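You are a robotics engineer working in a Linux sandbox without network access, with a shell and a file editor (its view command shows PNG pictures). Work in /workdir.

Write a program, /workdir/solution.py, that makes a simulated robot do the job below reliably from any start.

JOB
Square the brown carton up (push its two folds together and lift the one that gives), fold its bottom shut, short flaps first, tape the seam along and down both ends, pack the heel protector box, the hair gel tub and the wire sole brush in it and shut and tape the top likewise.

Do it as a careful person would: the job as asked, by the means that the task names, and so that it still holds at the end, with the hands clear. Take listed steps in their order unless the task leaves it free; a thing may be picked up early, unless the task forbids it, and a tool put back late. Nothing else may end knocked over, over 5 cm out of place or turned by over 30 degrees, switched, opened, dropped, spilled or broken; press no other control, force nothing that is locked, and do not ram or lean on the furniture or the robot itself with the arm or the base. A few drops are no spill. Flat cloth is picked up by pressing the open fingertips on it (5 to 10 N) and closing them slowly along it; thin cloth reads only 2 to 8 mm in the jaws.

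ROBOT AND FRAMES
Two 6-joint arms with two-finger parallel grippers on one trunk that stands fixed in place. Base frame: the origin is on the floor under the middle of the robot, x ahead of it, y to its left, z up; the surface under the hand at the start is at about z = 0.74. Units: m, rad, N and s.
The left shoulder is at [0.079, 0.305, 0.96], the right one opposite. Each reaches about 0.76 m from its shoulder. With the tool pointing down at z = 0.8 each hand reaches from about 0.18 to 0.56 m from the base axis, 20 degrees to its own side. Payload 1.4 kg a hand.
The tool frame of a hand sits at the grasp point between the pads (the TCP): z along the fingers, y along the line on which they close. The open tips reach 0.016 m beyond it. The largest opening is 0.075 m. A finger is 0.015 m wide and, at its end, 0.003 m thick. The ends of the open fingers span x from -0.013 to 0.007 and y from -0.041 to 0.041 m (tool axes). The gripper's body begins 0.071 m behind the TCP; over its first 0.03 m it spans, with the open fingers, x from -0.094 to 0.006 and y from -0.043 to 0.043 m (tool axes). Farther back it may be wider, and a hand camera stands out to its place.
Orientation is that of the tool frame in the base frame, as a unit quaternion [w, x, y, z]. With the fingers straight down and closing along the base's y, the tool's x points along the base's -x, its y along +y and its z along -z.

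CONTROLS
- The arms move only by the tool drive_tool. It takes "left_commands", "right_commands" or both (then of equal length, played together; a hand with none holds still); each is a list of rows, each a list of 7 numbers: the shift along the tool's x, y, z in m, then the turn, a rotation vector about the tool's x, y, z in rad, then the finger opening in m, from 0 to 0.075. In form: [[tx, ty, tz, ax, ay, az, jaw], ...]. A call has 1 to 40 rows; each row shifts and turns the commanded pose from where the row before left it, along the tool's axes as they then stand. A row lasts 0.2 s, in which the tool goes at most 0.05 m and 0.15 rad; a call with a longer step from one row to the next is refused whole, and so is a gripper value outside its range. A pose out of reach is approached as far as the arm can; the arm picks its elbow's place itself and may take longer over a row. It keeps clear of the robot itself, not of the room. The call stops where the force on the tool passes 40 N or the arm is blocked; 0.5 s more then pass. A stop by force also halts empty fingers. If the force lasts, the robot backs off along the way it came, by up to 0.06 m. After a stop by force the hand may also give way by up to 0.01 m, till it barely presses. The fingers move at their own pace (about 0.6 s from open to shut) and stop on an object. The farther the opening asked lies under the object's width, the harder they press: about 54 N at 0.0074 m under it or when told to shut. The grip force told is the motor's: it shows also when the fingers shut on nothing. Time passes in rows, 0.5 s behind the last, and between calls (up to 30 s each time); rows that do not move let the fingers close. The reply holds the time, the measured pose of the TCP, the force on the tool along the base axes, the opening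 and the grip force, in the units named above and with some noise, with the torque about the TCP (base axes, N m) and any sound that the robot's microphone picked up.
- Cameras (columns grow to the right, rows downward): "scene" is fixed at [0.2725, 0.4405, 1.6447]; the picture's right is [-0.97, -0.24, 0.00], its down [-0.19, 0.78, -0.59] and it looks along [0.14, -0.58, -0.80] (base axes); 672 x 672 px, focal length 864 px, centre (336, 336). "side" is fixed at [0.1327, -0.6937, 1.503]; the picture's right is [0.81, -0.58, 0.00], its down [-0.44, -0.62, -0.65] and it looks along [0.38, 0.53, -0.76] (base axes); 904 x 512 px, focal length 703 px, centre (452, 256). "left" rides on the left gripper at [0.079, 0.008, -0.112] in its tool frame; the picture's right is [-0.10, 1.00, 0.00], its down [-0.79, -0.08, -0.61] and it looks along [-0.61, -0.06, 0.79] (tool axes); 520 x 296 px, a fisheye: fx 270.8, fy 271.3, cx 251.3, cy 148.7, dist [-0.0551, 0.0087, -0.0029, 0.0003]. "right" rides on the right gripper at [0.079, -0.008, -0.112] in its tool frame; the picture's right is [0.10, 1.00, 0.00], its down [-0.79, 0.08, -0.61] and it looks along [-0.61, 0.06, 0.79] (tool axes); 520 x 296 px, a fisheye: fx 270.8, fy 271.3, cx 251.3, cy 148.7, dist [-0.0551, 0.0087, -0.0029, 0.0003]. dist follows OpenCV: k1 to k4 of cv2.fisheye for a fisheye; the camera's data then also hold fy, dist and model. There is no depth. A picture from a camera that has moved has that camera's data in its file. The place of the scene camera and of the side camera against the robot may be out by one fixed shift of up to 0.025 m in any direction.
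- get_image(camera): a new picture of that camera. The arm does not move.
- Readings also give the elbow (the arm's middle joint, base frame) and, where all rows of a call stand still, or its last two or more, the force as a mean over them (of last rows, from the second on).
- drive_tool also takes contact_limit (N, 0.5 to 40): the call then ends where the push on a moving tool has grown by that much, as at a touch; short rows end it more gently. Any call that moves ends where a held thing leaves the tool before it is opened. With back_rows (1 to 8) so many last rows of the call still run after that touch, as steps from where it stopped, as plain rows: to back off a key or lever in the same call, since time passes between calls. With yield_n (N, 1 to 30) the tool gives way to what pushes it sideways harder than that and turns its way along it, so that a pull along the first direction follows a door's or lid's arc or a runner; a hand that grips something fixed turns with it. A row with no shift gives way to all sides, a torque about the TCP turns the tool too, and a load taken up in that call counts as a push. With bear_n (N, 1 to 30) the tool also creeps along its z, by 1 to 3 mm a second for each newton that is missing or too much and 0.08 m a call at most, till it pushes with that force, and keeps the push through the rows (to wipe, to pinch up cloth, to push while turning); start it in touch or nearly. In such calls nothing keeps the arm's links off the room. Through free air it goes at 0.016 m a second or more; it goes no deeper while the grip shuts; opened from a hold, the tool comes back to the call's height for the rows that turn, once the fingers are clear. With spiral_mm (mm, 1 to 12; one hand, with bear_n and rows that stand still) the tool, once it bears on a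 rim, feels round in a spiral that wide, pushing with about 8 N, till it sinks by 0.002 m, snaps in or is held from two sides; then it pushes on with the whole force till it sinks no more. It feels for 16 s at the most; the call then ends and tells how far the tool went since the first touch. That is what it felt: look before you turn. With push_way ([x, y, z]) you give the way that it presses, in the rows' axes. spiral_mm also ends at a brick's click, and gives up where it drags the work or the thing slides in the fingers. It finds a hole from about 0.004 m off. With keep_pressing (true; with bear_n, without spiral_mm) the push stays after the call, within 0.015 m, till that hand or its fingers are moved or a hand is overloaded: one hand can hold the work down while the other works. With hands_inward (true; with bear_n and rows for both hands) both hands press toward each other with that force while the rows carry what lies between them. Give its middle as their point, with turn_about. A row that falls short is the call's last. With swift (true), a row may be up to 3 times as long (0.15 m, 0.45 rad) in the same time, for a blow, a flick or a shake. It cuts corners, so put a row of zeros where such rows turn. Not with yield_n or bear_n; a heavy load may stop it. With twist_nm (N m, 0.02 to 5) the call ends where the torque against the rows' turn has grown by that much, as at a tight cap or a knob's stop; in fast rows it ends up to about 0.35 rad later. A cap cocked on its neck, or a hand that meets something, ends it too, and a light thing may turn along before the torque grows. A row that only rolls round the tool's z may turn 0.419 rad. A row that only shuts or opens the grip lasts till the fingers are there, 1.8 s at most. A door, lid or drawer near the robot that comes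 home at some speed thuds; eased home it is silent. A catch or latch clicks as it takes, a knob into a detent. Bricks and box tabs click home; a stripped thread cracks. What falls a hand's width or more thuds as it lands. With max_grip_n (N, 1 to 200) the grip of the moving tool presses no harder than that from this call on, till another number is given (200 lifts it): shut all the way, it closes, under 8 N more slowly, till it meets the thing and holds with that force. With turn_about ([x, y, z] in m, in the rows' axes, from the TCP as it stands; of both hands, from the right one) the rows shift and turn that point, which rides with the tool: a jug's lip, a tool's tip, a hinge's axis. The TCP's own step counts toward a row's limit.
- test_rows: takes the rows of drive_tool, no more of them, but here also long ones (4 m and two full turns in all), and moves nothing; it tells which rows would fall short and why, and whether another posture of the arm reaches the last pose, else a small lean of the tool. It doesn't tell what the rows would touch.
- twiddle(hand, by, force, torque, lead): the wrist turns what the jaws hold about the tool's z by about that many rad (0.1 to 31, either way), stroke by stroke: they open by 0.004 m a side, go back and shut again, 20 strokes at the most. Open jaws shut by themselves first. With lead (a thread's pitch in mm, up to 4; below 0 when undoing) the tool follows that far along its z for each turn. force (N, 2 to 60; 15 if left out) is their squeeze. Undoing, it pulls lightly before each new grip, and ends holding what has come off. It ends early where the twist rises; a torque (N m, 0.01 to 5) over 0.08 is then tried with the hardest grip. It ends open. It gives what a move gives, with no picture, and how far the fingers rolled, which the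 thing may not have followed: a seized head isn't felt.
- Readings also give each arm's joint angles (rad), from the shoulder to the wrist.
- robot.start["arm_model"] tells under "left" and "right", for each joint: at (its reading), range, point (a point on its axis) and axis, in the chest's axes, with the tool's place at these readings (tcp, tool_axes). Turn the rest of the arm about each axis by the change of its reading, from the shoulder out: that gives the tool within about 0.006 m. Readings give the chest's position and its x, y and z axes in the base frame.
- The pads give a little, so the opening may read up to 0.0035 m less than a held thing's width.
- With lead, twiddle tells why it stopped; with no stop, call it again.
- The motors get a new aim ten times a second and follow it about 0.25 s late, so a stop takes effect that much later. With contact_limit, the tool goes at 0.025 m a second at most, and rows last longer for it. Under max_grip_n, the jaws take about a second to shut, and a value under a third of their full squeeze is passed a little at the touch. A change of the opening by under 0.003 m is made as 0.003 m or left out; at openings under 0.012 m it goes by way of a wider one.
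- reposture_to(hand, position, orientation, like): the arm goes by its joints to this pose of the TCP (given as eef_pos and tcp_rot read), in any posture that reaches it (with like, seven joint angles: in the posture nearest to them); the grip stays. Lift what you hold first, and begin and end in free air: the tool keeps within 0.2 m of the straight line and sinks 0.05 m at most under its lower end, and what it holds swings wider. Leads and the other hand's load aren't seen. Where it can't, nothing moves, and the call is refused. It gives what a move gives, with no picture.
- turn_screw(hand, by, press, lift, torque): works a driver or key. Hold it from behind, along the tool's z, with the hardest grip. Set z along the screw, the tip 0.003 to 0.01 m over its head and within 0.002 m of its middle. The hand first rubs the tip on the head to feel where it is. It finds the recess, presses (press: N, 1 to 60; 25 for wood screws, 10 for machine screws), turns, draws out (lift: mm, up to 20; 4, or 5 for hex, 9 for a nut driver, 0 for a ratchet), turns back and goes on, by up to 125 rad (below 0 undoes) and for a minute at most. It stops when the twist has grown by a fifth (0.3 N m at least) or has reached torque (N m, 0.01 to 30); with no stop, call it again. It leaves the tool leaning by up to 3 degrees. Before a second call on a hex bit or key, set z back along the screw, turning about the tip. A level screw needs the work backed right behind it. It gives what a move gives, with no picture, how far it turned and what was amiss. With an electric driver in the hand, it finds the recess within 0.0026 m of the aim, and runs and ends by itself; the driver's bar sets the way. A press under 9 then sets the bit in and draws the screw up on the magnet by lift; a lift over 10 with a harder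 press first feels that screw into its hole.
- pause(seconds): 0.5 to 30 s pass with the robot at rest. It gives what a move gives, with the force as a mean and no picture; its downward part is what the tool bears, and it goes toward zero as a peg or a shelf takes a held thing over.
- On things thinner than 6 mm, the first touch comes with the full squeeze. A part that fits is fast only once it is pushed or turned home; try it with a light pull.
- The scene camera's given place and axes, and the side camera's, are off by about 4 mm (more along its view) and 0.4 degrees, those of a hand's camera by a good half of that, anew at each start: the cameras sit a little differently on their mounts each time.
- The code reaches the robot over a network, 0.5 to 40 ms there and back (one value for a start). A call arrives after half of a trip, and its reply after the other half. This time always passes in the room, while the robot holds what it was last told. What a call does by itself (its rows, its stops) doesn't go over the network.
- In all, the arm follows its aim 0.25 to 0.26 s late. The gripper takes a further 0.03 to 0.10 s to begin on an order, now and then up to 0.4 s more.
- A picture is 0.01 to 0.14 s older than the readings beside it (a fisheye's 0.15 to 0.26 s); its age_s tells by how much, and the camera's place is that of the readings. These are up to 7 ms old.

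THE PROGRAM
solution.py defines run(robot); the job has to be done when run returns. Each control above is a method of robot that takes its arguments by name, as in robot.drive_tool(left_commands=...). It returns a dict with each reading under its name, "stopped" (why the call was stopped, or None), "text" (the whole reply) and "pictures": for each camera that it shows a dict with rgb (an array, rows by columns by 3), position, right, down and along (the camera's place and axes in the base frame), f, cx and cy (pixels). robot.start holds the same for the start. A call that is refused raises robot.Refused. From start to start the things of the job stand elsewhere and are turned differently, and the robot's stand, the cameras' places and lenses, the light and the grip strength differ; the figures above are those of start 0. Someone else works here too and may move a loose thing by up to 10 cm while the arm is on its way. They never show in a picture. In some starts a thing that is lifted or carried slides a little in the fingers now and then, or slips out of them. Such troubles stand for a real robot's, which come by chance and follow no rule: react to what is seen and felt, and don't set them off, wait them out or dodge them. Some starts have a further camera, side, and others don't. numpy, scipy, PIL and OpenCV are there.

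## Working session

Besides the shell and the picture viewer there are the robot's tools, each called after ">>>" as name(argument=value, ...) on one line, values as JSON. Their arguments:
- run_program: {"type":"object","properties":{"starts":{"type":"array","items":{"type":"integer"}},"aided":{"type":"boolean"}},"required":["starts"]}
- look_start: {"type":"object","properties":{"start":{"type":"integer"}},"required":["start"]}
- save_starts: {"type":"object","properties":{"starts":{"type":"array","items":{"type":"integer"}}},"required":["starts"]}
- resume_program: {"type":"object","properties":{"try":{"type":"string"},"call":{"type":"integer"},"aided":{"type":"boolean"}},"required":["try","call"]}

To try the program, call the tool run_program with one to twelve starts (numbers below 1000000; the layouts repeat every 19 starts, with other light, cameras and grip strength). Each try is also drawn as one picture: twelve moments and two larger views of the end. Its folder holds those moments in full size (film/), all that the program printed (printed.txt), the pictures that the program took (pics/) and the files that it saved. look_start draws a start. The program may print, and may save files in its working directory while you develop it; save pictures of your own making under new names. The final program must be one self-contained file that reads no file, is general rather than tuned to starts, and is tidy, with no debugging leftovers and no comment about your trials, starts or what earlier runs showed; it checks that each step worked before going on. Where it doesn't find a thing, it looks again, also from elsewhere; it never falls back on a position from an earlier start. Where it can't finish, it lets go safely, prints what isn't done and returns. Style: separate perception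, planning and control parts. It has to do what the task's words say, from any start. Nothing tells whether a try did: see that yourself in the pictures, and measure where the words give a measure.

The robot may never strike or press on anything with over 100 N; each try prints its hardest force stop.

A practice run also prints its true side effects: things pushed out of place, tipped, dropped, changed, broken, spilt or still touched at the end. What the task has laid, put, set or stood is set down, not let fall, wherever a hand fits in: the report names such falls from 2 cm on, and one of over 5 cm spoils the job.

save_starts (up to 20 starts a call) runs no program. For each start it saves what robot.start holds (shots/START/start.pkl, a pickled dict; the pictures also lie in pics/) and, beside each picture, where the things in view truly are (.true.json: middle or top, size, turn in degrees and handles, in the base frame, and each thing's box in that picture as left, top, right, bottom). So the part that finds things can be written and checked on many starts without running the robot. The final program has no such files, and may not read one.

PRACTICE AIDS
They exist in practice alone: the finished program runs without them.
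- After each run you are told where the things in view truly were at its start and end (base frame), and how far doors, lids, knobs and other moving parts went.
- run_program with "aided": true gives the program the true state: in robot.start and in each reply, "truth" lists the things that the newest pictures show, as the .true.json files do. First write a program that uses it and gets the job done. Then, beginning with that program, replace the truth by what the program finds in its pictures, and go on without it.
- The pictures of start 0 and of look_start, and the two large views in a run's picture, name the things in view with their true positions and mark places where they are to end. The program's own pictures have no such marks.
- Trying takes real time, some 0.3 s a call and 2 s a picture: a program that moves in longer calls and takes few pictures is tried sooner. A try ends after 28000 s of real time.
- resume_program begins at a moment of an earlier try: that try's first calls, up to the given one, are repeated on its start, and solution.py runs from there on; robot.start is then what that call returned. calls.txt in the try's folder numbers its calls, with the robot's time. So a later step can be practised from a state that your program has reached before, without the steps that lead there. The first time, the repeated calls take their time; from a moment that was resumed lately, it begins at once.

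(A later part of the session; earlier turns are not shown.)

```bash
cd /workdir && cat src/b9_plans.py
```

```text
# =============================================================================
# Planning: how to hold the hand
# =============================================================================

def spread_turns():
    """Tool axes spread evenly over all ways in which the fingers point down or level."""
    out = []
    for slant in np.arange(0, 100, 9) * DEG:
        for heading in np.linspace(0, 2 * math.pi, max(1, round(36 * math.sin(slant))), endpoint=False):
            lean = rot(vec(math.sin(heading), -math.cos(heading), 0) * slant)
            out += [lean @ hand(roll) for roll in np.arange(-180, 180, 15) * DEG]
    return np.array(out)


TURNS = spread_turns()
TIP = vec(-0.003, 0, 0.016)  # the middle of the ends of the fingers
OPEN, SHUT, PINCH_JAW = 0.075, 0.0, 0.05
ALL = object()


def turns_about(y, slants=np.arange(-90, 91, 5) * DEG):
    """Tool axes for fingers that close along a level line, either way round."""
    return np.concatenate([rot(np.outer(slants, y)) @ axes(-Z, y * sign) for sign in (1, -1)])


def touching(point, normal, turns, jaw=0.0):
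    """Tool poses whose fingertips just touch a face over one of its points."""
    proud = np.abs(normal @ turns)[..., :2] @ vec(0.007, jaw / 2 + 0.003)
    return pose(point + proud[..., None] * normal - turns @ TIP, turns)


class Stage:
    """One moment of a move: the poses to choose from, the push to exert and what stands round the arm."""

    def __init__(self, poses, space, push=np.zeros(3)):
        self.poses, self.space, self.push = poses, space, push


def choose(arm, stages, jaw, cost=0.0, least=0.0):
    """The pick among the stages' poses that leaves most reach and room, as a path; None where there is none."""
    margin = np.min([arm.kin.margin(s.poses) for s in stages], 0)
    able = np.flatnonzero((margin > 0.05) & np.isfinite(cost))
    if not len(able):
        return None
    margin = np.min([arm.margin(s.poses[able], s.push) for s in stages], 0)
    score = np.where(margin > 0.05, 3 * np.minimum(margin, 0.3), -np.inf) - np.broadcast_to(cost, len(stages[0].poses))[able]
    order = np.argsort(-score)[:2000]
    able, score, held = able[order], score[order], arm.held(jaw)
    room = np.min([s.space.room(arm.body.balls(arm.kin.joints(s.poses[able]), held)) for s in stages], 0)
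    score = np.where(room >= least, score + 75 * np.minimum(room, 0.02), -np.inf)
    best = int(score.argmax())
    arm.note = (round(float(margin[order][best]), 2), round(float(room[best]), 4), round(float(room.max()), 4))
    return [(s.poses[able[best]], s.push) for s in stages] if np.isfinite(score[best]) else None


def around(blocks, carton=None, touched=(), balls=None, floors=()):
    """The blocks, the trunk and the carton as obstacles; fingertips may touch the table, the floors and the panels named."""
    panels = carton.panels() if carton else {}
    touched = panels if touched is ALL else touched
    return Obstacles([*blocks, *TRUNK, *(b for k, b in panels.items() if k not in touched)], balls,
                     [TABLE_TOP, *floors, *(panels[k] for k in touched)])


def clearance(carton, blocks):
    """How far the carton's panels stay from the blocks."""
    grid = np.array([(x, 0, z) for x in (-1, -0.5, 0, 0.5, 1) for z in (-1, 0, 1)])
    points = np.vstack([apply(panel.frame, grid * panel.half) for panel in carton.panels().values()])
    return Obstacles(blocks).distances(np.column_stack([points, np.zeros(len(points))])).min() if blocks else np.inf


def passes(carton, frames, blocks):
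    """Whether the carton keeps clear of the blocks on its way through the frames."""
    return min(clearance(carton.moved(T), blocks) for T in frames) >= min(0.008, clearance(carton, blocks) - 0.001)


def each(choices, turns):
    """Every one of the choices with every one of the turns, as two arrays of equal length."""
    choices = np.asarray(choices, float)
    return np.repeat(choices, len(turns), 0), np.tile(turns, (len(choices), 1, 1))


def balls_along(arm, path, jaw):
    return [arm.balls(T, jaw) for T, _ in path]


# =============================================================================
# Planning: squaring the carton and moving it
# =============================================================================

SQUEEZES = np.array([(2, 8), (3, 16), (5, 20), (9, 20), (14, 20), (20, 18), (28, 16), (38, 14), (50, 11), (65, 9), (80, 8),
                     (92, 6), (102, 3)]) * (DEG, 1)  # opening of the sleeve, and the push between its folds
OVERBEND = np.array([105, 115, 125, 135, 141]) * DEG


def plan_slide(left, right, sheet, goal, blocks):
    """Paths for two fingertips that press on the flat carton and drag it to another place."""
    spots = np.array([(x, 0.007, z) for x in (-0.13, -0.065, 0, 0.065, 0.13) for z in (-0.085, 0, 0.085)])
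    places = [sheet.moved(blend(sheet.frame, goal.frame, s)) for s in np.linspace(0, 1, 5)]
    paths, pivot = {}, None
    for arm, outward in ((left, Y), (right, -Y)):
        spot, turns = each(spots, TURNS[TURNS[:, 2, 2] < -0.6][::3])
        cost = 1.0 + turns[:, 2, 2] - 4 * (spot @ (sheet.frame[:3, :3] + goal.frame[:3, :3]).T) @ outward
        if pivot is not None:
            cost = np.where(np.linalg.norm(spot - pivot, axis=1) > 0.16, cost, np.inf)
        others = balls_along(left, paths[left], SHUT) if paths else [None] * 9
        moments = [(places[0], 0.035, 0), (places[0], 0, 0), *((c, 0, 8) for c in places), (goal, 0, 0), (goal, 0.035, 0)]
        paths[arm] = choose(arm, [Stage(touching(apply(c.frame, spot) + Z * h, Z, turns), around(blocks, c, ALL, balls), -Z * push)
                                  for (c, h, push), balls in zip(moments, others)], SHUT, cost, 0.004)
        if paths[arm] is None:
            return None
        pivot = apply(inverse(sheet.frame), apply(paths[arm][1][0], TIP))
    return paths


def plan_squeeze(left, right, sheet, blocks, gauge, lean):
    """Paths that push the folds together: the left fingertip stays on the table and the right one lifts its fold.

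    A fold gives only if it is pushed at the height of its crease. Both hands lean outward with one finger on the table,
    so that the edge of the other finger is at that height; gauge is the opening of the right hand for this. The right
    one goes on alone till the sleeve is bent so far over that it springs back to square, and then lets it come up.
    """
    u = sheet.frame[:3, 0]
    v = np.cross(Z, u)
    near_fold = vec(*sheet.foot[:2], TABLE + Carton.CARD) - u * Carton.LENGTH / 2
    yaws, signs = np.tile(np.arange(-24, 25, 4) * DEG, 2), np.repeat([1, -1], 13)

    def wall(opening):
        return u * math.cos(opening) + Z * math.sin(opening)

    def diagonal(opening):
        return u * Carton.LENGTH + wall(opening) * Carton.WIDTH

    def stage(edge, slant, jaw, opening, push):
        turns = rot(np.outer(yaws, Z)) @ rot(v * slant) @ axes(-Z, np.outer(signs, u))
        to_edge = TIP - np.sign(slant) * np.outer(signs, Y) * (jaw / 2 + 0.003)
        back = np.sign(slant) * np.outer(0.007 * np.abs(np.sin(yaws)), u)
        sleeve = Carton.lying(*sheet.foot, math.pi / 2 - opening)
        return Stage(pose(edge + back - (turns @ to_edge[..., None])[..., 0], turns), around(blocks, sleeve, ALL), push)

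    def far_stage(opening, push, offset=0.0):
        slant = np.interp(opening, (50 * DEG, 135 * DEG), (35 * DEG, 12 * DEG))
        return stage(near_fold + diagonal(opening) + offset, slant, gauge, opening, push)

    flat = SQUEEZES[0, 0]
    stages = [stage(near_fold + Z * h - u * 0.016, -lean, SHUT, flat, -Z * push) for h, push in ((0.04, 0), (0, 3))]
    stages += [stage(near_fold, -lean, SHUT, min(a, 85 * DEG), unit(diagonal(a)) @ u * u * push - Z * 3) for a, push in SQUEEZES]
    near = choose(left, stages, SHUT, np.abs(yaws))
    stages = [far_stage(flat, -Z * push, Z * h + u * 0.016) for h, push in ((0.04, 0), (0, 3))]
    stages += [far_stage(a, -unit(diagonal(a)) * push - Z * 3 * (a == flat)) for a, push in SQUEEZES]
    stages += [far_stage(a, -wall(a) * 6 + np.cross(wall(a), v) * 4.5) for a in OVERBEND]
    stages += [far_stage(a * DEG, -wall(a * DEG) * push, Z * h) for a, push, h in ((120, 3, 0), (100, 1, 0.003), (85, 0, 0.01))]
    far = choose(right, stages, gauge, np.abs(yaws))
    return None if near is None or far is None else {left: near, right: far}


def pinches(offsets):
    """Ways to pinch a flap over its free edge, in the flap's frame, and how far along the edge each of them is."""
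    slants = np.arange(-75, 76, 5) * DEG
    inward = np.outer(np.sin(slants), X) - np.outer(np.cos(slants), Z)
    along, turns = each(offsets, np.concatenate([axes(inward, Y), axes(inward, -Y)]))
    return along, pose(np.outer(along, X) + vec(0, Carton.CARD / 2, 0.048), turns)


def plan_carry(arm, carton, goal, blocks, balls):
    """A path for a hand that pinches a long flap at the +z end, lifts the carton, turns it and sets it down.

    The hand cannot be held level near the table, so it bends the flap of a lying carton up a little as it takes it.
    """
    lying = carton.frame[2, 2] < 0.5
    level = TABLE + 0.15 if lying else carton.frame[2, 3] + 0.02
    lifted = [shifted(T, Z * (level - T[2, 3])) for T in (carton.frame, goal)]
    places = [*(blend(*lifted, s) for s in np.linspace(0.2 * lying, 1, 7)), shifted(goal, -Z * 0.003)]
    if not passes(carton, places, blocks):
        return None
    along, pinch = pinches(np.arange(-0.06, 0.061, 0.02))
    bend = -18 * DEG * lying
    moments = [(carton.frame, bend, 0.055), (carton.frame, bend, 0), *((T, 0, 0) for T in places), (places[-1], 0, 0.055)]
    for side in (FAR,) if lying else (FAR, NEAR):
        stages = []
        for T, angle, back in moments:
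            there = carton.moved(T)
            solid = [panel for key, panel in there.panels().items() if key != (side, 1)]
            grip = there.flap(side, 1, there.flaps[1][side] + angle) @ pinch @ pose(-Z * back)
            stages.append(Stage(grip, around(blocks + solid, balls=balls)))
        path = choose(arm, stages, PINCH_JAW, 6 * np.abs(along) + 0.5 * np.abs(pinch[:, 0, 2]), 0.002)
        if path:
            return path
    return None


def pushed(carton, side, aside, distance):
    """The standing carton after a push on a wall, so far from the wall's middle along its x."""
    wall = carton.wall(side)
    swing = -aside / 0.0078
    turn = swing * distance / (1 + abs(swing * aside))
    pivot = carton.frame[:3, 3] + wall[:3, 0] / swing
    return carton.moved(turn_about(pivot, Z * turn) @ carton.frame)


def pushes_toward(carton, x, y, yaw):
    """The pushes that bring the standing carton nearer to a place, the best first."""
    def amiss(state):
        return math.dist(state.frame[:2, 3], (x, y)) + 0.2 * abs(wrap(yaw_of(state.frame) - yaw))

    pushes = [(side, share * carton.span(side), distance) for side in (LEFT, NEAR, RIGHT)
              for share in (-0.37, -0.15, 0.15, 0.37) for distance in np.arange(0.015, 0.11, 0.015)]
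    rated = sorted((amiss(pushed(carton, *push)), push) for push in pushes)
    return [push for left_over, push in rated if left_over < amiss(carton)]


def plan_nudge(arm, carton, side, aside, distance, blocks, balls):
    """A path for a fingertip that gives such a push."""
    states = [pushed(carton, side, aside, d) for d in np.linspace(0, distance, 5)]
    if not passes(carton, [state.frame for state in states], blocks):
        return None
    moments = [(states[0], 0.025), (states[0], 0.012), *((state, 0) for state in states), (states[-1], 0.025)]
    stages = [Stage(touching(apply(state.wall(side), (aside, Carton.CARD + off, -0.01)), state.wall(side)[:3, 1], TURNS),
                    around(blocks, state, [(side, 0)], balls)) for state, off in moments]
    return choose(arm, stages, SHUT, 1 + TURNS[:, :, 2] @ states[2].wall(side)[:3, 1], 0.004)


def plan_clasp(left, right, carton, goal, blocks):
    """Paths for two hands that clasp the standing carton by its end walls and lay it on its far side.

    Only the pads grip the card, so each hand is open across a near corner, with the end of its outer pad on the wall.
    The carton is turned only part way in the air, and then rolled on over its edge.
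    """
    edge = vec(0, Carton.WIDTH / 2 + Carton.CARD, -Carton.HINGE[1] - Carton.FLAP)
    landing = [shifted(goal @ turn_about(edge, X * a * DEG), -Z * 0.004) for a in (28, 19, 10, 0)]
    turning = [blend(carton.frame, landing[0], s) for s in np.linspace(0, 1, 6)]
    places = [carton.frame, *(shifted(T, Z * (TABLE + 0.018 - apply(T, edge)[2])) for T in turning), *landing]
    if not passes(carton, places, blocks):
        return None
    moments = [(places[0], 0.018, 0), (places[0], 0, 0), *((T, 0, 9) for T in places), (places[-1], 0, 0), (goal, 0.018, 0)]
    spin, sign, first, last, cant = (a.reshape(-1, 1) for a in np.meshgrid(
        np.arange(0, 360, 10) * DEG, (1, -1), *[np.array([28, 40, 52]) * DEG] * 2, np.arange(-16, 17, 8) * DEG))
    pad = TIP - sign * Y * OPEN / 2 - np.sign(cant) * X * 0.007
    paths = {}
    for arm, side, out in ((left, LEFT, -X), (right, RIGHT, X)):
        stages = []
        for i, (T, off, push) in enumerate(moments):
            slant = sign * (last + (first - last) * np.interp(i, (3, 8), (1, 0)))
            turns = moments[min(i, 9)][0][:3, :3] @ rot(spin * out) @ axes(-out, Z) @ rot(slant * X) @ rot(cant * Y)
            spot = apply(T, out * (Carton.LENGTH / 2 + Carton.CARD + off) + vec(0, -0.037, 0.008))
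            stages.append(Stage(pose(spot - (turns @ pad[..., None])[..., 0], turns),
                                around(blocks, carton.moved(T), [(side, 0)]), -T[:3, :3] @ out * push))
        paths[arm] = choose(arm, stages, OPEN, (np.abs(cant) + 0.3 * np.abs(first - last))[:, 0], 0.004)
        if paths[arm] is None:
            return None
    return paths


# =============================================================================
# Planning: shutting the flaps
# =============================================================================

SHORTS_IN = {LEFT: 90 * DEG, RIGHT: 90 * DEG}
BRACING = 42 * DEG  # from this angle on a short flap keeps the sleeve square
CREASE_JAW = 0.064


def plan_roll(arm, carton, side, blocks):
    """A path for fingers that pinch a long flap at its left end, turn it in about its hinge and let it come back.

    They point nearly along the hinge, or the broad side of the hand would meet the opposite flap.
    """
    along = np.sign(carton.flap(side, 1)[:3, 0] @ carton.frame[:3, 0])
    slants = np.arange(65, 111, 2.5) * DEG
    inward = np.outer(np.sin(slants), X * along) - np.outer(np.cos(slants), Z)
    pinch = pose((-along * 0.083, Carton.CARD / 2, 0.044), np.concatenate([axes(inward, Y), axes(inward, -Y)]))
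    back = pinch @ pose(-Z * 0.05)
    first = carton.flaps[1][side]
    moments = [(first, back, 0), (first, pinch, 0), (first, pinch, 5)]
    moments += [(a, pinch, 7) for a in np.linspace(first, 82 * DEG, 6)[1:]]
    moments += [(66 * DEG, pinch, 4), (42 * DEG, pinch, 0), (42 * DEG, back, 0)]
    stages = []
    for angle, grip, push in moments:
        state = carton.folded({**SHORTS_IN, side: angle})
        solid = [panel for key, panel in state.panels().items() if key not in ((side, 1), (side, 0), (LEFT, 1), (LEFT, 0))]
        stages.append(Stage(state.flap(side, 1) @ grip, around(blocks + solid), -Z * push))
    return choose(arm, stages, 0.01, 2 * np.tile(np.abs(slants - 85 * DEG), 2), 0.004)


def plan_brace(arm, carton, blocks):
    """A path for fingers that pinch the right flap and turn it part way in, where it keeps the sleeve square.

    The hand slants far to the near side, to leave room for the other one.
    """
    _, pinch = pinches([0.025 * np.sign(carton.flap(RIGHT, 1)[:3, 0] @ carton.frame[:3, 1])])
    square = Carton(carton.frame, 0.0, carton.flaps)
    first = carton.flaps[1][RIGHT]
    moments = [(carton, first, 0.05, 0), (carton, first, 0, 0), (square, first, 0, 2),
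               *((square, a, 0, 2) for a in np.linspace(first, max(first, BRACING), 4)[1:]),
               *((square, max(first, 15 * DEG), *rest) for rest in ((0, 4), (0, 0), (0.05, 0)))]
    stages = []
    for state, angle, back, push in moments:
        solid = [panel for key, panel in state.panels().items() if key != (RIGHT, 1)]
        stages.append(Stage(state.flap(RIGHT, 1, angle) @ shifted(pinch, Z * back), around(blocks + solid), -Z * push))
    return choose(arm, stages, 0.02, 10 * np.abs(stages[2].poses[:, :3, 2] @ carton.frame[:3, 1] - 0.8))


def plan_crease(arm, carton, side, blocks, early, late):
    """A path for open fingers that fold a short flap in and then pinch it against its wall, so that it stays down.

    One finger leads the flap and the other ends up outside the wall. The balls of the other arm are given for the time
    till the flap is level and for the time after.
    """
    wall, f = carton.wall(side), carton.frame[:3, 1]
    out = wall[:3, 1]
    turns = np.array([rot(out * pitch) @ rot(np.cross(Z, out) * lean) @ axes(-Z, out * sign) for sign in (1, -1)
                      for pitch in np.arange(-50, 51, 5) * DEG for lean in np.arange(5, 26, 5) * DEG])
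    aside, turns = each(np.arange(-0.02, 0.031, 0.01), turns)
    inward = -turns[:, :, 1] * np.sign(turns[:, :, 1] @ out)[:, None]

    def stage(angle, point, finger, balls):
        state = carton.folded({side: angle})
        poses = pose(point + np.outer(aside, f) - inward * finger - turns @ TIP, turns)
        return Stage(poses, around(blocks, state, [(side, 1)], balls))

    angles = np.linspace(min(carton.flaps[1][side], 90 * DEG), 90 * DEG, 6)
    stages = [stage(a, apply(carton.flap(side, 1, a), (0, Carton.CARD + off, 0.05)), CREASE_JAW / 2 + 0.004, early)
              for a, off in zip([angles[0], *angles], [0.016] + [0] * 6)]
    for angle, depth in ((110, 0.025), (130, 0.046), (130, -0.08)):
        stages.append(stage(angle * DEG, apply(wall, (0, -0.011, Carton.HINGE[0] - depth)), 0.0, late))
    stages.insert(0, Stage(shifted(stages[0].poses, Z * 0.03 + out * 0.01), stages[0].space))
    return choose(arm, stages, CREASE_JAW, 10 * np.abs(aside) + 2 * np.abs(inward[:, 2] - 0.25))


def plan_tuck(arm, carton, blocks, early, late):
    """A path for a fingertip that folds the right flap in and keeps it down while the near flap is turned over it.

    The balls of the other arm are given for the time before and the time after the short flap is down.
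    """
    aside, turns = each((0.015, 0.025), TURNS[TURNS[:, 2, 2] < -0.6])

    def stage(angle, off, near, balls):
        state = carton.folded({RIGHT: angle, NEAR: near})
        flap = state.flap(RIGHT, 1)
        share = np.clip(angle / (80 * DEG), 0, 1)
        point = apply(flap, (0, Carton.CARD + off, 0.047)) + np.outer(share * aside, carton.frame[:3, 1])
        return Stage(touching(point, flap[:3, 1], turns), around(blocks, state, [(RIGHT, 1)], balls))

    angles = np.linspace(min(carton.flaps[1][RIGHT], 80 * DEG), 102 * DEG, 7)
    stages = [stage(a, off, 0, early) for a, off in zip([angles[0], *angles], [0.018] + [0] * 7)]
    stages += [stage(angles[-1], 0, near * DEG, late) for near in (45, 80)]
    stages.append(Stage(shifted(stages[-1].poses, Z * 0.08), stages[-1].space))
    stages.insert(0, Stage(shifted(stages[0].poses, Z * 0.03 + carton.frame[:3, 0] * 0.01), stages[0].space))
    facing = -turns[:, :, 2] @ carton.flap(RIGHT, 1, angles[0])[:3, 1]
    return choose(arm, stages, SHUT, np.where(facing > 0.05, 1 + turns[:, 2, 2], np.inf), 0.002)


CLAMPING = [(0.075, OPEN), (0.03, OPEN), (0.02, 0.07), (0.012, 0.055), (0.006, 0.04), (0, 0.03), (-0.003, 0.03)]


def plan_clamp(arm, carton, blocks):
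    """A path for open fingers that come down on both long flaps and draw together as these shut."""
    u, f = carton.frame[:3, 0], carton.frame[:3, 1]
    turns = turns_about(f)
    shut = around(blocks, carton.folded(dict.fromkeys(range(4), 90 * DEG)), ALL)
    seam = apply(carton.frame, (-0.05, 0, Carton.HINGE[1] + Carton.CARD))
    stages = [Stage(touching(seam + Z * height, Z, turns), shut) for height, _ in CLAMPING]
    stages.append(Stage(stages[-1].poses, shut, -Z * 14))
    path = choose(arm, stages, 0.06, 2 * np.abs(turns[:, :, 2] @ u - 0.65))
    return path and path[:-1]


# =============================================================================
# Planning: taping
# =============================================================================

_END, _TOP = Carton.LENGTH / 2 + Carton.CARD + Gun.RADIUS, Carton.HINGE[1] + Carton.CARD + Gun.RADIUS
# The roller's x and z on the carton, the gun's tilt in degrees, and its push along x and downward.
UP_AND_ON = [(_END + 0.03, 0, 0, 0, 0), (_END, 0, 0, 0, 0), *((_END - 0.005, z, 0, -5, 0) for z in (0, 0.02, 0.04)),
             (_END - 0.005, _TOP - 0.005, 0, -2, 0), (0.095, _TOP + 0.002, 5, 0, 0), (0.07, _TOP, 8, 0, 0),
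             (0.06, _TOP, 10, 0, 4), *((x, _TOP, 12, 0, 8) for x in (0.05, 0.03, 0.01))]
ALONG = [(x, _TOP, tilt, 0, 8) for x, tilt in ((-0.015, 22), (-0.04, 33), (-0.06, 44), (-0.08, 55))]
OVER = [(-0.097, _TOP, 58, 0, 5), (-0.115, _TOP - 0.002, 60, 0, 1), (-_END - 0.01, 0.04, 62, 0, 0), (-_END - 0.006, 0.022, 62, 0, 0)]
DOWN = [(-_END, z, 62, 5, 0) for z in (0.022, 0.011, 0)]
CUTTING = [(-_END, 0, tilt, 2, 0) for tilt in (52, 44, 36, 28, 20)]


def plan_taping(carton, hold, moments):
    """The path of the hand for some moments of the taping; hold is the gun's frame in the hand's."""
    u = carton.frame[:3, 0]
    path = []
    for x, z, tilt, along, down in moments:
        turn = rot(np.cross(u, Z) * tilt * DEG) @ np.column_stack([-Z, u, np.cross(u, Z)])
        path.append((pose(apply(carton.frame, (x, 0, z)) - turn @ Gun.ROLLER, turn) @ inverse(hold), u * along - Z * down))
    return path


def plan_steady(arm, carton, blocks, balls):
    """A path for a fingertip that presses the shut carton on the table, beside the tape."""
    spot, turns = each([(x, y, Carton.HINGE[1] + Carton.CARD) for x in (-0.03, 0, 0.03, 0.06) for y in (0, 0.035)], TURNS[::2])
    space = around(blocks, carton, ALL, balls)
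    stages = [Stage(touching(apply(carton.frame, spot) + Z * h, Z, turns), space, -Z * push) for h, push in ((0.03, 0), (0, 0), (0, 13))]
    return choose(arm, stages, SHUT, 1.5 * (1 + turns[:, 2, 2]), 0.004)


# =============================================================================
# Planning: taking things and setting them down
# =============================================================================

STOWING_TILT = 18


def taking(grips, space):
    """The stages in which a thing is taken at one of the tool poses and lifted."""
    return [Stage(T, space) for T in (grips @ pose(-Z * 0.07), grips, shifted(grips, Z * 0.04))]


def plan_transfer(arm, grips, start, goal, space, jaw, cost=0.0):
    """A path that takes a thing by one of the grips, lifts it, sets it down at the goal and leaves it."""
    return choose(arm, taking(start @ grips, space) + taking(goal @ grips, space)[::-1], jaw, cost, 0.002)


def good_grips(point, tilts, leans=(0,)):
    """Grips across a good at a point, with the hand's camera toward its +x and raised by the tilts (degrees)."""
    turns = np.array([rot(X * lean * DEG) @ hand(math.pi) @ rot(Y * tilt * DEG) for tilt in tilts for lean in leans])
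    return pose(point - turns @ TIP, turns)


def plan_stow(arm, carton, good):
    """A path that lowers a good to its slot in the carton.

    The hand only just fits between the short flaps: tilted, with its camera over the one that is nearer to the slot.
    """
    yaws, end = np.arange(-8, 9, 2) * DEG, np.sign(good.slot[0])
    floor = Carton.CARD - Carton.HINGE[1] + good.grip[2]
    space = around([], carton, [(side, -1) for side in range(4)])
    entering = [((0.05 * end, y, floor + height), lean * DEG) for y, height, lean in ((0.004, 0.19, 16), (0.008, 0.135, 10), (0.005, 0.09, 4))]
    moments = entering + [((*good.slot, floor + height), good.lean) for height in (0.045, 0)]
    stages = [Stage(carton.frame @ pose(place, rot(X * lean) @ rot(np.outer(yaws + math.pi * (end < 0), Z)))
                    @ good_grips(np.zeros(3), [STOWING_TILT]), space) for place, lean in moments]
    return choose(arm, stages, good.size[1], 8 * np.abs(yaws), -0.02)


def fetching_grips(good):
    """The grips by which a good can be stowed, and what speaks against each."""
    grips = good_grips(good.grip, STOWING_TILT + np.array([-6, 0, 6]), (-12, -6, 0, 6, 12))
    amiss = 5 * np.abs(grips[:, 2, 0] - math.sin(STOWING_TILT * DEG)) + 5 * np.abs(grips[:, 2, 1])
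    return (good.alike[:, None] @ grips).reshape(-1, 4, 4), np.tile(amiss, len(good.alike))


def plan_fetch(arm, good, frame, space):
    grips, amiss = fetching_grips(good)
    return choose(arm, taking(frame @ grips, space), good.jaw, amiss, 0.002)


def plan_relay(giver, taker, good, frame, board, blocks, carton):
    """A place where one hand can put a good down within reach of the other, and the path for that."""
    places = np.array([pose((x, y, TABLE), rot(Z * yaw)) for x in np.arange(0.3, 0.52, 0.03) for y in np.arange(-0.09, 0.2, 0.03)
                       for yaw in np.arange(0, 360, 20) * DEG])
    outline = np.array([(x, y, 0.004, 0) for x in (-0.5, -0.25, 0, 0.25, 0.5) for y in (-0.5, 0.5)]) * (*good.size[:2], 1, 1)
    on_board = (np.abs(placed(inverse(board.frame) @ places, outline)[..., :2]) < board.half[:2] - 0.006).all((1, 2))
    places[on_board, 2, 3] += 2 * board.half[2]
    clear = [Obstacles(these).distances(placed(places, outline)).min((1, 2)) for these in ([*blocks, *carton.panels().values()], [board])]
    places = places[(clear[0] > 0.025) & (on_board | (clear[1] > 0.015))]
    space = around(blocks, carton, floors=[board])
    grips, amiss = fetching_grips(good)
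    poses = places[:, None] @ grips[amiss < 0.01][::max(1, len(good.alike) // 4)]
    margin = np.min([taker.kin.margin(stage.poses) for stage in taking(poses, space)], 0)
    roomy = space.room(taker.body.balls(taker.kin.joints(poses), taker.held(good.jaw))) > 0.002
    margin = np.where(roomy, margin, 0).max(1)
    places, margin = places[margin > 0.2], margin[margin > 0.2]
    grips = (good.alike[::max(1, len(good.alike) // 8), None] @ good_grips(good.grip * Z, range(-40, 41, 10), range(-20, 21, 10))).reshape(-1, 4, 4)
    grips = grips[np.min([giver.kin.margin(stage.poses) for stage in taking(frame @ grips, space)], 0) > 0.05]
    which, grips = each(range(len(places)), grips)
    which = which.astype(int)
    amiss = 2 + 2 * grips[:, 2, 2] + 3 * np.abs(grips[:, 2, 1]) - 3 * np.minimum(margin[which], 0.4)
    path = len(which) and plan_transfer(giver, grips, frame, places[which], space, good.jaw, amiss)
    return path and (path[4][0] @ inverse(path[1][0]) @ frame, path)
```

```bash
cd /workdir && cat src/b1_things.py src/c_control.py
```

```text
TABLE = 0.74
RIGHT, FAR, LEFT, NEAR = range(4)


class Block:
    """A box that the arms keep clear of."""

    def __init__(self, frame, size):
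        self.frame, self.half = frame, np.asarray(size, float) / 2


TABLE_TOP = Block(pose((0.73, 0, TABLE - 0.05)), (1.0, 2.4, 0.1))
TRUNK = [Block(pose((-0.115, 0, 0.58)), (0.6, 1.0, 0.6)), Block(pose((-0.1, 0, 1.2)), (0.2, 0.08, 1.0))]


class Carton:
    """The carton: origin in its middle, x along the long walls, z from the bottom to the top.

    Sides 0 to 3 face +x, +y, -x and -y. The ends are -1 (bottom) and 1 (top). The skew is how far the short walls
    are from square, and a flap's angle counts inward from the plane of its wall.
    """

    LENGTH, WIDTH, CARD, FLAP = 0.2, 0.13, 0.0036, 0.066
    HINGE = (0.0443, 0.0482)  # from the middle to the flaps of a short and of a long wall

    def __init__(self, frame, skew=0.0, flaps=None):
        self.frame, self.skew = frame, skew
        self.flaps = {end: np.zeros(4) if flaps is None else np.array(flaps[end], float) for end in (-1, 1)}

    def moved(self, frame):
        return Carton(frame, self.skew, self.flaps)

    def folded(self, angles):
        """The same carton with some of the flaps at its +z end, by side, at other angles."""
        other = self.moved(self.frame)
        for side, angle in angles.items():
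            other.flaps[1][side] = angle
        return other

    @classmethod
    def lying(cls, x, y, yaw, skew=0.0):
        """The carton on its near wall, whose middle is at x and y, with the +z end to the right of its x."""
        turn = rot(Z * yaw) @ rot(X * math.pi / 2)
        middle = vec(math.sin(skew), math.cos(skew), 0) * cls.WIDTH / 2 + Y * cls.CARD
        return cls(pose(vec(x, y, TABLE) + turn @ middle, turn), skew)

    def standing(self, x, y, yaw):
        """The same carton stood on its -z end."""
        shut = self.flaps[-1][FAR] > 45 * DEG
        return self.moved(pose((x, y, TABLE + self.HINGE[1] + (self.CARD if shut else self.FLAP)), rot(Z * yaw)))

    def flipped(self):
        """The same carton with the names of its two ends exchanged."""
        flaps = {end: self.flaps[-end][[RIGHT, NEAR, LEFT, FAR]] for end in (-1, 1)}
        return Carton(self.frame @ pose(R=rot(X * math.pi)), -self.skew, flaps)

    def reversed(self):
        """The same carton with the names of its opposite sides exchanged."""
        return Carton(self.frame @ pose(R=rot(Z * math.pi)), self.skew, {end: np.roll(self.flaps[end], 2) for end in (-1, 1)})

    @property
    def foot(self):
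        """Of a lying carton: x, y and yaw of the wall that it lies on."""
        return (*self.wall(NEAR)[:2, 3], yaw_of(self.frame))

    def span(self, side):
        return self.LENGTH if side % 2 else self.WIDTH

    def wall(self, side, end=1):
        """A wall's frame: origin in the middle of its inner face, y outward, z toward that end."""
        sin, cos = math.sin(self.skew), math.cos(self.skew)
        sign = 1 if side < 2 else -1
        middle, out = (vec(sin, cos, 0) * self.WIDTH / 2, Y) if side % 2 else (X * self.LENGTH / 2, vec(cos, -sin, 0))
        return self.frame @ pose(sign * middle, axes(Z * end, sign * out))

    def flap(self, side, end, angle=None):
        """A flap's frame: origin in the middle of its hinge, y outward, z toward its free edge."""
        angle = self.flaps[end][side] if angle is None else angle
        return self.wall(side, end) @ pose(Z * self.HINGE[side % 2], rot(X * angle))

    def panels(self):
        """The walls (side, 0) and the flaps (side, end) as blocks."""
        out = {}
        for side in range(4):
            out[side, 0] = Block(self.wall(side) @ pose(Y * self.CARD / 2),
                                 (self.span(side), self.CARD, 2 * self.HINGE[side % 2]))
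            for end in (-1, 1):
                out[side, end] = Block(self.flap(side, end) @ pose((0, self.CARD / 2, self.FLAP / 2)),
                                       (self.span(side) - 0.005, self.CARD, self.FLAP))
        return out


class Gun:
    """The tape gun as it lies on its side: origin in its middle, x to its nose, z up. It tapes toward its -y."""

    LEVEL, WEIGHT, HEAVY_AT = TABLE + 0.029, 3.6, vec(0.015, 0, 0)
    ROLLER, RADIUS, HANDLE = vec(0.1415, -0.0505, 0), 0.012, 0.022
    BALLS = np.array([(x, -0.0177, 0, 0.015) for x in (-0.145, -0.12, -0.095, -0.07)]
                     + [(0.034 + 0.032 * math.cos(a), 0.008 + 0.032 * math.sin(a), 0, 0.029) for a in np.arange(8) * math.pi / 4]
                     + [(0.1, -0.035, 0, 0.028), (0.135, -0.045, 0, 0.026), (-0.02, -0.01, -0.007, 0.022)])
    # The hand can take it in the first ways where it lies, but can tape with it only in the last.
    CARRYING = np.array([pose((-0.062, -0.0177, 0), hand(0, pitch * DEG)) for pitch in (0, 10, 20, 30)])
    TAPING = pose([(-0.048, -0.0177, -0.002)], rot(-Y * 15 * DEG) @ hand(math.pi))

    @classmethod
    def lying(cls, x, y, yaw):
        return pose((x, y, cls.LEVEL), rot(Z * yaw))

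    @staticmethod
    def blocks(frame):
        return [Block(frame @ pose(middle), size) for middle, size in (((-0.09, -0.0177, -0.007), (0.13, 0.024, 0.044)),
                                                                       ((0.034, 0.008, 0), (0.11, 0.11, 0.058)),
                                                                       ((0.11, -0.035, 0), (0.09, 0.056, 0.058)))]


class Good:
    """A thing to be packed: origin in the middle of its underside, x along its length.

    The fingertips take it at grip. In the carton they set it down at slot, with the hand leaning so far to the near side.
    """

    def __init__(self, name, size, ways, grip, slot, lean):
        self.name, self.size, self.grip, self.slot, self.lean = name, vec(*size), vec(*grip), vec(*slot), lean * DEG
        self.alike = pose(R=rot(np.outer(np.arange(ways) * 2 * math.pi / ways, Z)))  # turns that leave its shape the same
        self.jaw = min(0.075, size[1] + 0.026)
        reach = (size[0] - size[1]) / 2
        self.balls = np.array([(x, 0, size[2] / 2, 0.6 * size[1]) for x in np.linspace(-reach, reach, 5)])

    def block(self, frame):
        return Block(frame @ pose(Z * self.size[2] / 2), self.size)


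# Nothing tall may lie at the left end of the carton, where a flap is bent far in.
BRUSH = Good("wire sole brush", (0.14, 0.03, 0.026), 2, (0.035, 0, 0.003), (-0.035, 0.033), 20)
BOX = Good("heel protector box", (0.075, 0.05, 0.032), 2, (0.022, 0, 0.016), (-0.04, -0.017), -4)
TUB = Good("hair gel tub", (0.054, 0.054, 0.037), 24, (0, 0, 0.02), (0.058, -0.017), -4)
GOODS = (BRUSH, BOX, TUB)


# =============================================================================
# Control
# =============================================================================

ROW_TIME, MAX_ROWS = 0.2, 40
SIDES = ("left", "right")
STIFFNESS = vec(80, 80, 80, 10, 10, 10)  # N m per rad, from the shoulder to the wrist
LEVERS = vec(0.5, 0.5, 0.35, 0.25, 0.19, 0.06)  # about how far the fingertips are from each joint's axis
FINGERTIP = vec(0, 0, 0.016)
NO_FORCE = np.zeros(3)
MAX_STRAIN = 0.114  # an arm that trails its command by much more counts as blocked


class Trouble(Exception):
    """A step that did not work."""


class Arm:
    """One arm: its model, its last reading, the pose aimed at and the pose that it was told for that."""

    def __init__(self, side, reading, model):
        self.side = side
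        self.kin = Kinematics(model[side], np.array(reading["chest position"]))
        self.body = Body(self.kin)
        self.read(reading)
        self.aim, self.told, self.adrift = self.pose.copy(), self.pose.copy(), False
        self.push = NO_FORCE  # the force that the working point of the tool is to exert
        self.carry()
        self.trim = np.zeros(6)  # what is added to the joints against friction and unforeseen loads
        self.jaw = OPEN if self.width > OPEN - 0.003 else self.width

    def read(self, reading):
        w, x, y, z = reading[self.side + "_tcp_rot"]
        self.pose = pose(reading[self.side + "_eef_pos"], Rotation.from_quat([x, y, z, w]).as_matrix())
        self.force = np.array(reading.get(self.side + "_mean force", reading[self.side + "_ft_force"]))
        self.moment = np.array(reading[self.side + "_moment"])
        self.width = reading[self.side + "_grip_width"]
        self.q = np.array(reading[self.side + "_joint angles"])[[0, 1, 3, 4, 5, 6]]

    def carry(self, cargo=np.zeros((0, 4)), weight=0.0, weight_at=np.zeros(3)):
        """Note what the hand holds: its balls, its weight and where that acts."""
        self.cargo, self.weight, self.weight_at, self.point = cargo, weight, weight_at, FINGERTIP

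    def halt(self):
        """After a stop the robot holds the arm about where it is; just where is not known."""
        self.aim, self.told, self.push = self.pose.copy(), self.pose.copy(), NO_FORCE
        self.trim, self.adrift = np.zeros(6), True

    @property
    def lag(self):
        """From where the working point is to where it is aimed, leaving out the way in which it pushes."""
        lag = apply(self.aim, self.point) - apply(self.pose, self.point)
        return lag - self.push * (self.push @ lag) / max(self.push @ self.push, 1e-9)

    def give(self, T, push):
        """The posture at a pose, and how far its soft joints give way under the load and the push."""
        q = self.kin.joints(T)
        torque = sum((force[..., None, :] @ self.kin.jacobian(q, apply(T, point))[..., :3, :])[..., 0, :]
                     for point, force in ((self.point, push), (self.weight_at, Z * self.weight)))
        return q, torque / STIFFNESS

    def loaded(self, T, push):
        """The pose to tell so that the soft arm stands at T while it bears its load and pushes."""
        q, give = self.give(T, push)
        behind = (T if gap(T, self.pose)[0] < 0.04 else self.aim)[:3, 3] - self.pose[:3, 3]
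        for share in np.arange(1.0, 0.0, -0.04):
            told = self.kin.forward(q + share * (give + self.trim)) @ inverse(self.kin.forward(q)) @ T
            if np.linalg.norm(told[:3, 3] - T[:3, 3] + behind) < MAX_STRAIN:
                break
        return told

    def retrim(self, most, gain=0.8):
        """Make up for what the arm trails behind its aim, with about so many newtons at most."""
        limit = most * LEVERS / STIFFNESS
        wanted = shifted(self.aim, apply(self.pose, self.point) + self.lag - apply(self.aim, self.point))
        self.trim = np.clip(self.trim + gain * (self.kin.joints(wanted) - self.kin.joints(self.pose)), -limit, limit)

    def margin(self, T, push=NO_FORCE):
        """How far (rad) the arm stays from its limits at a pose, and at the pose that it is told for that."""
        q, give = self.give(T, push)
        return np.minimum(self.kin.margin(T), self.kin.slack(q + give))

    def held(self, jaw=None):
        """The balls that ride on the tool: its cargo, then the hand."""
        return np.vstack([self.cargo, self.body.hand(max(self.jaw, self.width) if jaw is None else jaw)])

    def balls(self, T=None, jaw=None):
        """The room that the arm takes from the other one."""
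        return guarded(self.body.balls(self.kin.joints(self.aim if T is None else T), self.held(jaw)))


class Rig:
    """The robot, driven by tool poses in the base frame. A stage is a pose, or a pose and a push."""

    def __init__(self, robot, model=None):
        self.robot = robot
        self.left, self.right = self.arms = [Arm(s, robot.start, model or robot.start["arm_model"]) for s in SIDES]
        self.reply = robot.start

    def note(self, reply):
        self.reply = reply
        for arm in self.arms:
            arm.read(reply)
        return reply

    def follow(self, paths, jaws=None, speed=0.15, spin=0.6, **options):
        """Lead the arms through their lists of stages, in step. Returns why it stopped early, or None."""
        jaws = jaws or {}
        arms = [a for a in self.arms if a in paths or a in jaws]
        steps = {a: [(a.aim, a.push, a.told)] for a in arms}
        for i in range(max([len(p) for p in paths.values()] + [1])):
            goals = {}
            for a in arms:
                stage = paths[a][min(i, len(paths[a]) - 1)] if a in paths else (a.aim, a.push)
                aim, push = stage if isinstance(stage, tuple) else (stage, NO_FORCE)
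                goals[a] = (aim, push, a.loaded(aim, push) if a in paths else a.told)
            gaps = [gap(steps[a][-1][2], goals[a][2]) for a in arms]
            count = max(1, *(math.ceil(max(d / speed, r / spin) / ROW_TIME - 1e-6) for d, r in gaps))
            for a in arms:
                start, goal = steps[a][-1], goals[a]
                steps[a] += [(blend(start[0], goal[0], s), (1 - s) * start[1] + s * goal[1], blend(start[2], goal[2], s))
                             for s in np.arange(1, count + 1) / count]
        for a in arms:
            a.jaw = float(np.clip(jaws.get(a, a.jaw), SHUT, OPEN))
        for first in range(0, len(steps[arms[0]]) - 1, MAX_ROWS):
            parts = {a: steps[a][first:first + MAX_ROWS + 1] for a in arms}
            rows = {a.side + "_commands": [self._row(A[2], B[2], a.jaw) for A, B in zip(p, p[1:])]
                    for a, p in parts.items()}
            reply = self.note(self.robot.drive_tool(**rows, **options))
            stopped = reply["stopped"] or ("out of reach" if "out of reach" in reply["text"] else None)
            if stopped:
                for a in self.arms if reply["stopped"] else arms:
                    a.halt()
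                return stopped
            for a in arms:
                a.aim, a.push, a.told = parts[a][-1]
        return None

    @staticmethod
    def _row(A, B, jaw):
        step = inverse(A) @ B
        return [float(v) for v in (*step[:3, 3], *rotvec(step[:3, :3]), jaw)]

    def move(self, arm, *path, jaw=None, **options):
        return self.follow({arm: list(path)}, {} if jaw is None else {arm: jaw}, **options)

    def other(self, arm):
        return self.right if arm is self.left else self.left

    def travel(self, arm, goal, blocks, jaw=None, speed=0.24):
        """Take an arm through free air to a pose, round the blocks and the other arm."""
        arm.trim = np.zeros(6)
        if arm.adrift:
            self.reposture(arm, arm.pose)
        held = arm.held(None if jaw is None else max(jaw, arm.width))
        route = find_route(arm.body, held, Obstacles(blocks, self.other(arm).balls()),
                           arm.kin.joints(arm.aim), arm.kin.joints(goal))
        if route is None:
            raise Trouble("the %s arm has no free way" % arm.side)
        path = []
        for a, b in zip(route, route[1:]):
            count = max(1, math.ceil(np.abs(b - a).max() / 0.02))
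            path += [arm.kin.forward(a + (b - a) * k / count) for k in range(1, count + 1)]
        rows = [arm.aim]
        for T, ahead in zip(path, path[1:]):
            far, turn = gap(rows[-1], ahead)
            if max(far / speed, turn / 0.7) > 0.9 * ROW_TIME:
                rows.append(T)
        stopped = self.move(arm, *rows[1:], goal, jaw=jaw, speed=speed, spin=0.7)
        if stopped:
            raise Trouble("the %s arm was stopped on its way: %s" % (arm.side, stopped))

    def reposture(self, arm, goal):
        """Go to a pose by the joints; this also ties the robot's commanded pose to the one on record."""
        told = arm.loaded(goal, NO_FORCE)
        x, y, z, w = Rotation.from_matrix(told[:3, :3]).as_quat()
        self.note(self.robot.reposture_to(hand=arm.side, position=told[:3, 3].tolist(), orientation=[w, x, y, z],
                                          like=np.insert(arm.q, 2, 0.0).tolist()))
        arm.aim, arm.push, arm.told, arm.adrift = goal, NO_FORCE, told, False

    def creep(self, paths, most=10.0, jaws=None, near=0.005, tries=3, speed=0.06, **options):
        """Lead the arms through their stages, catching up at each, so that they keep to the way against resistance."""
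        for i in range(max(len(p) for p in paths.values())):
            lags = dict.fromkeys(paths, np.inf)
            for _ in range(tries):
                stopped = self.follow({a: [p[min(i, len(p) - 1)]] for a, p in paths.items()},
                                      {a: j[i] for a, j in (jaws or {}).items()}, speed=speed, **options)
                if stopped:
                    return stopped
                for a in paths:
                    stuck = np.linalg.norm(a.lag) > max(0.7 * lags[a], 0.01)
                    a.retrim(most, 2.0 if stuck else 0.8)
                    lags[a] = np.linalg.norm(a.lag)
                if max(lags.values()) < near:
                    break
        return None

    def settle(self, arm, rounds=2):
        """Take out what the soft arm trails behind its aim in free air."""
        for _ in range(rounds):
            if max(np.multiply(gap(arm.pose, arm.aim), (1, 0.1))) < 0.002:
                break
            arm.retrim(8.0)
            self.move(arm, arm.aim)

    def grip(self, arm, jaw, **options):
        return self.follow({}, {arm: jaw}, **options)

    def rest(self, seconds=0.5):
        self.note(self.robot.pause(seconds=seconds))
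```

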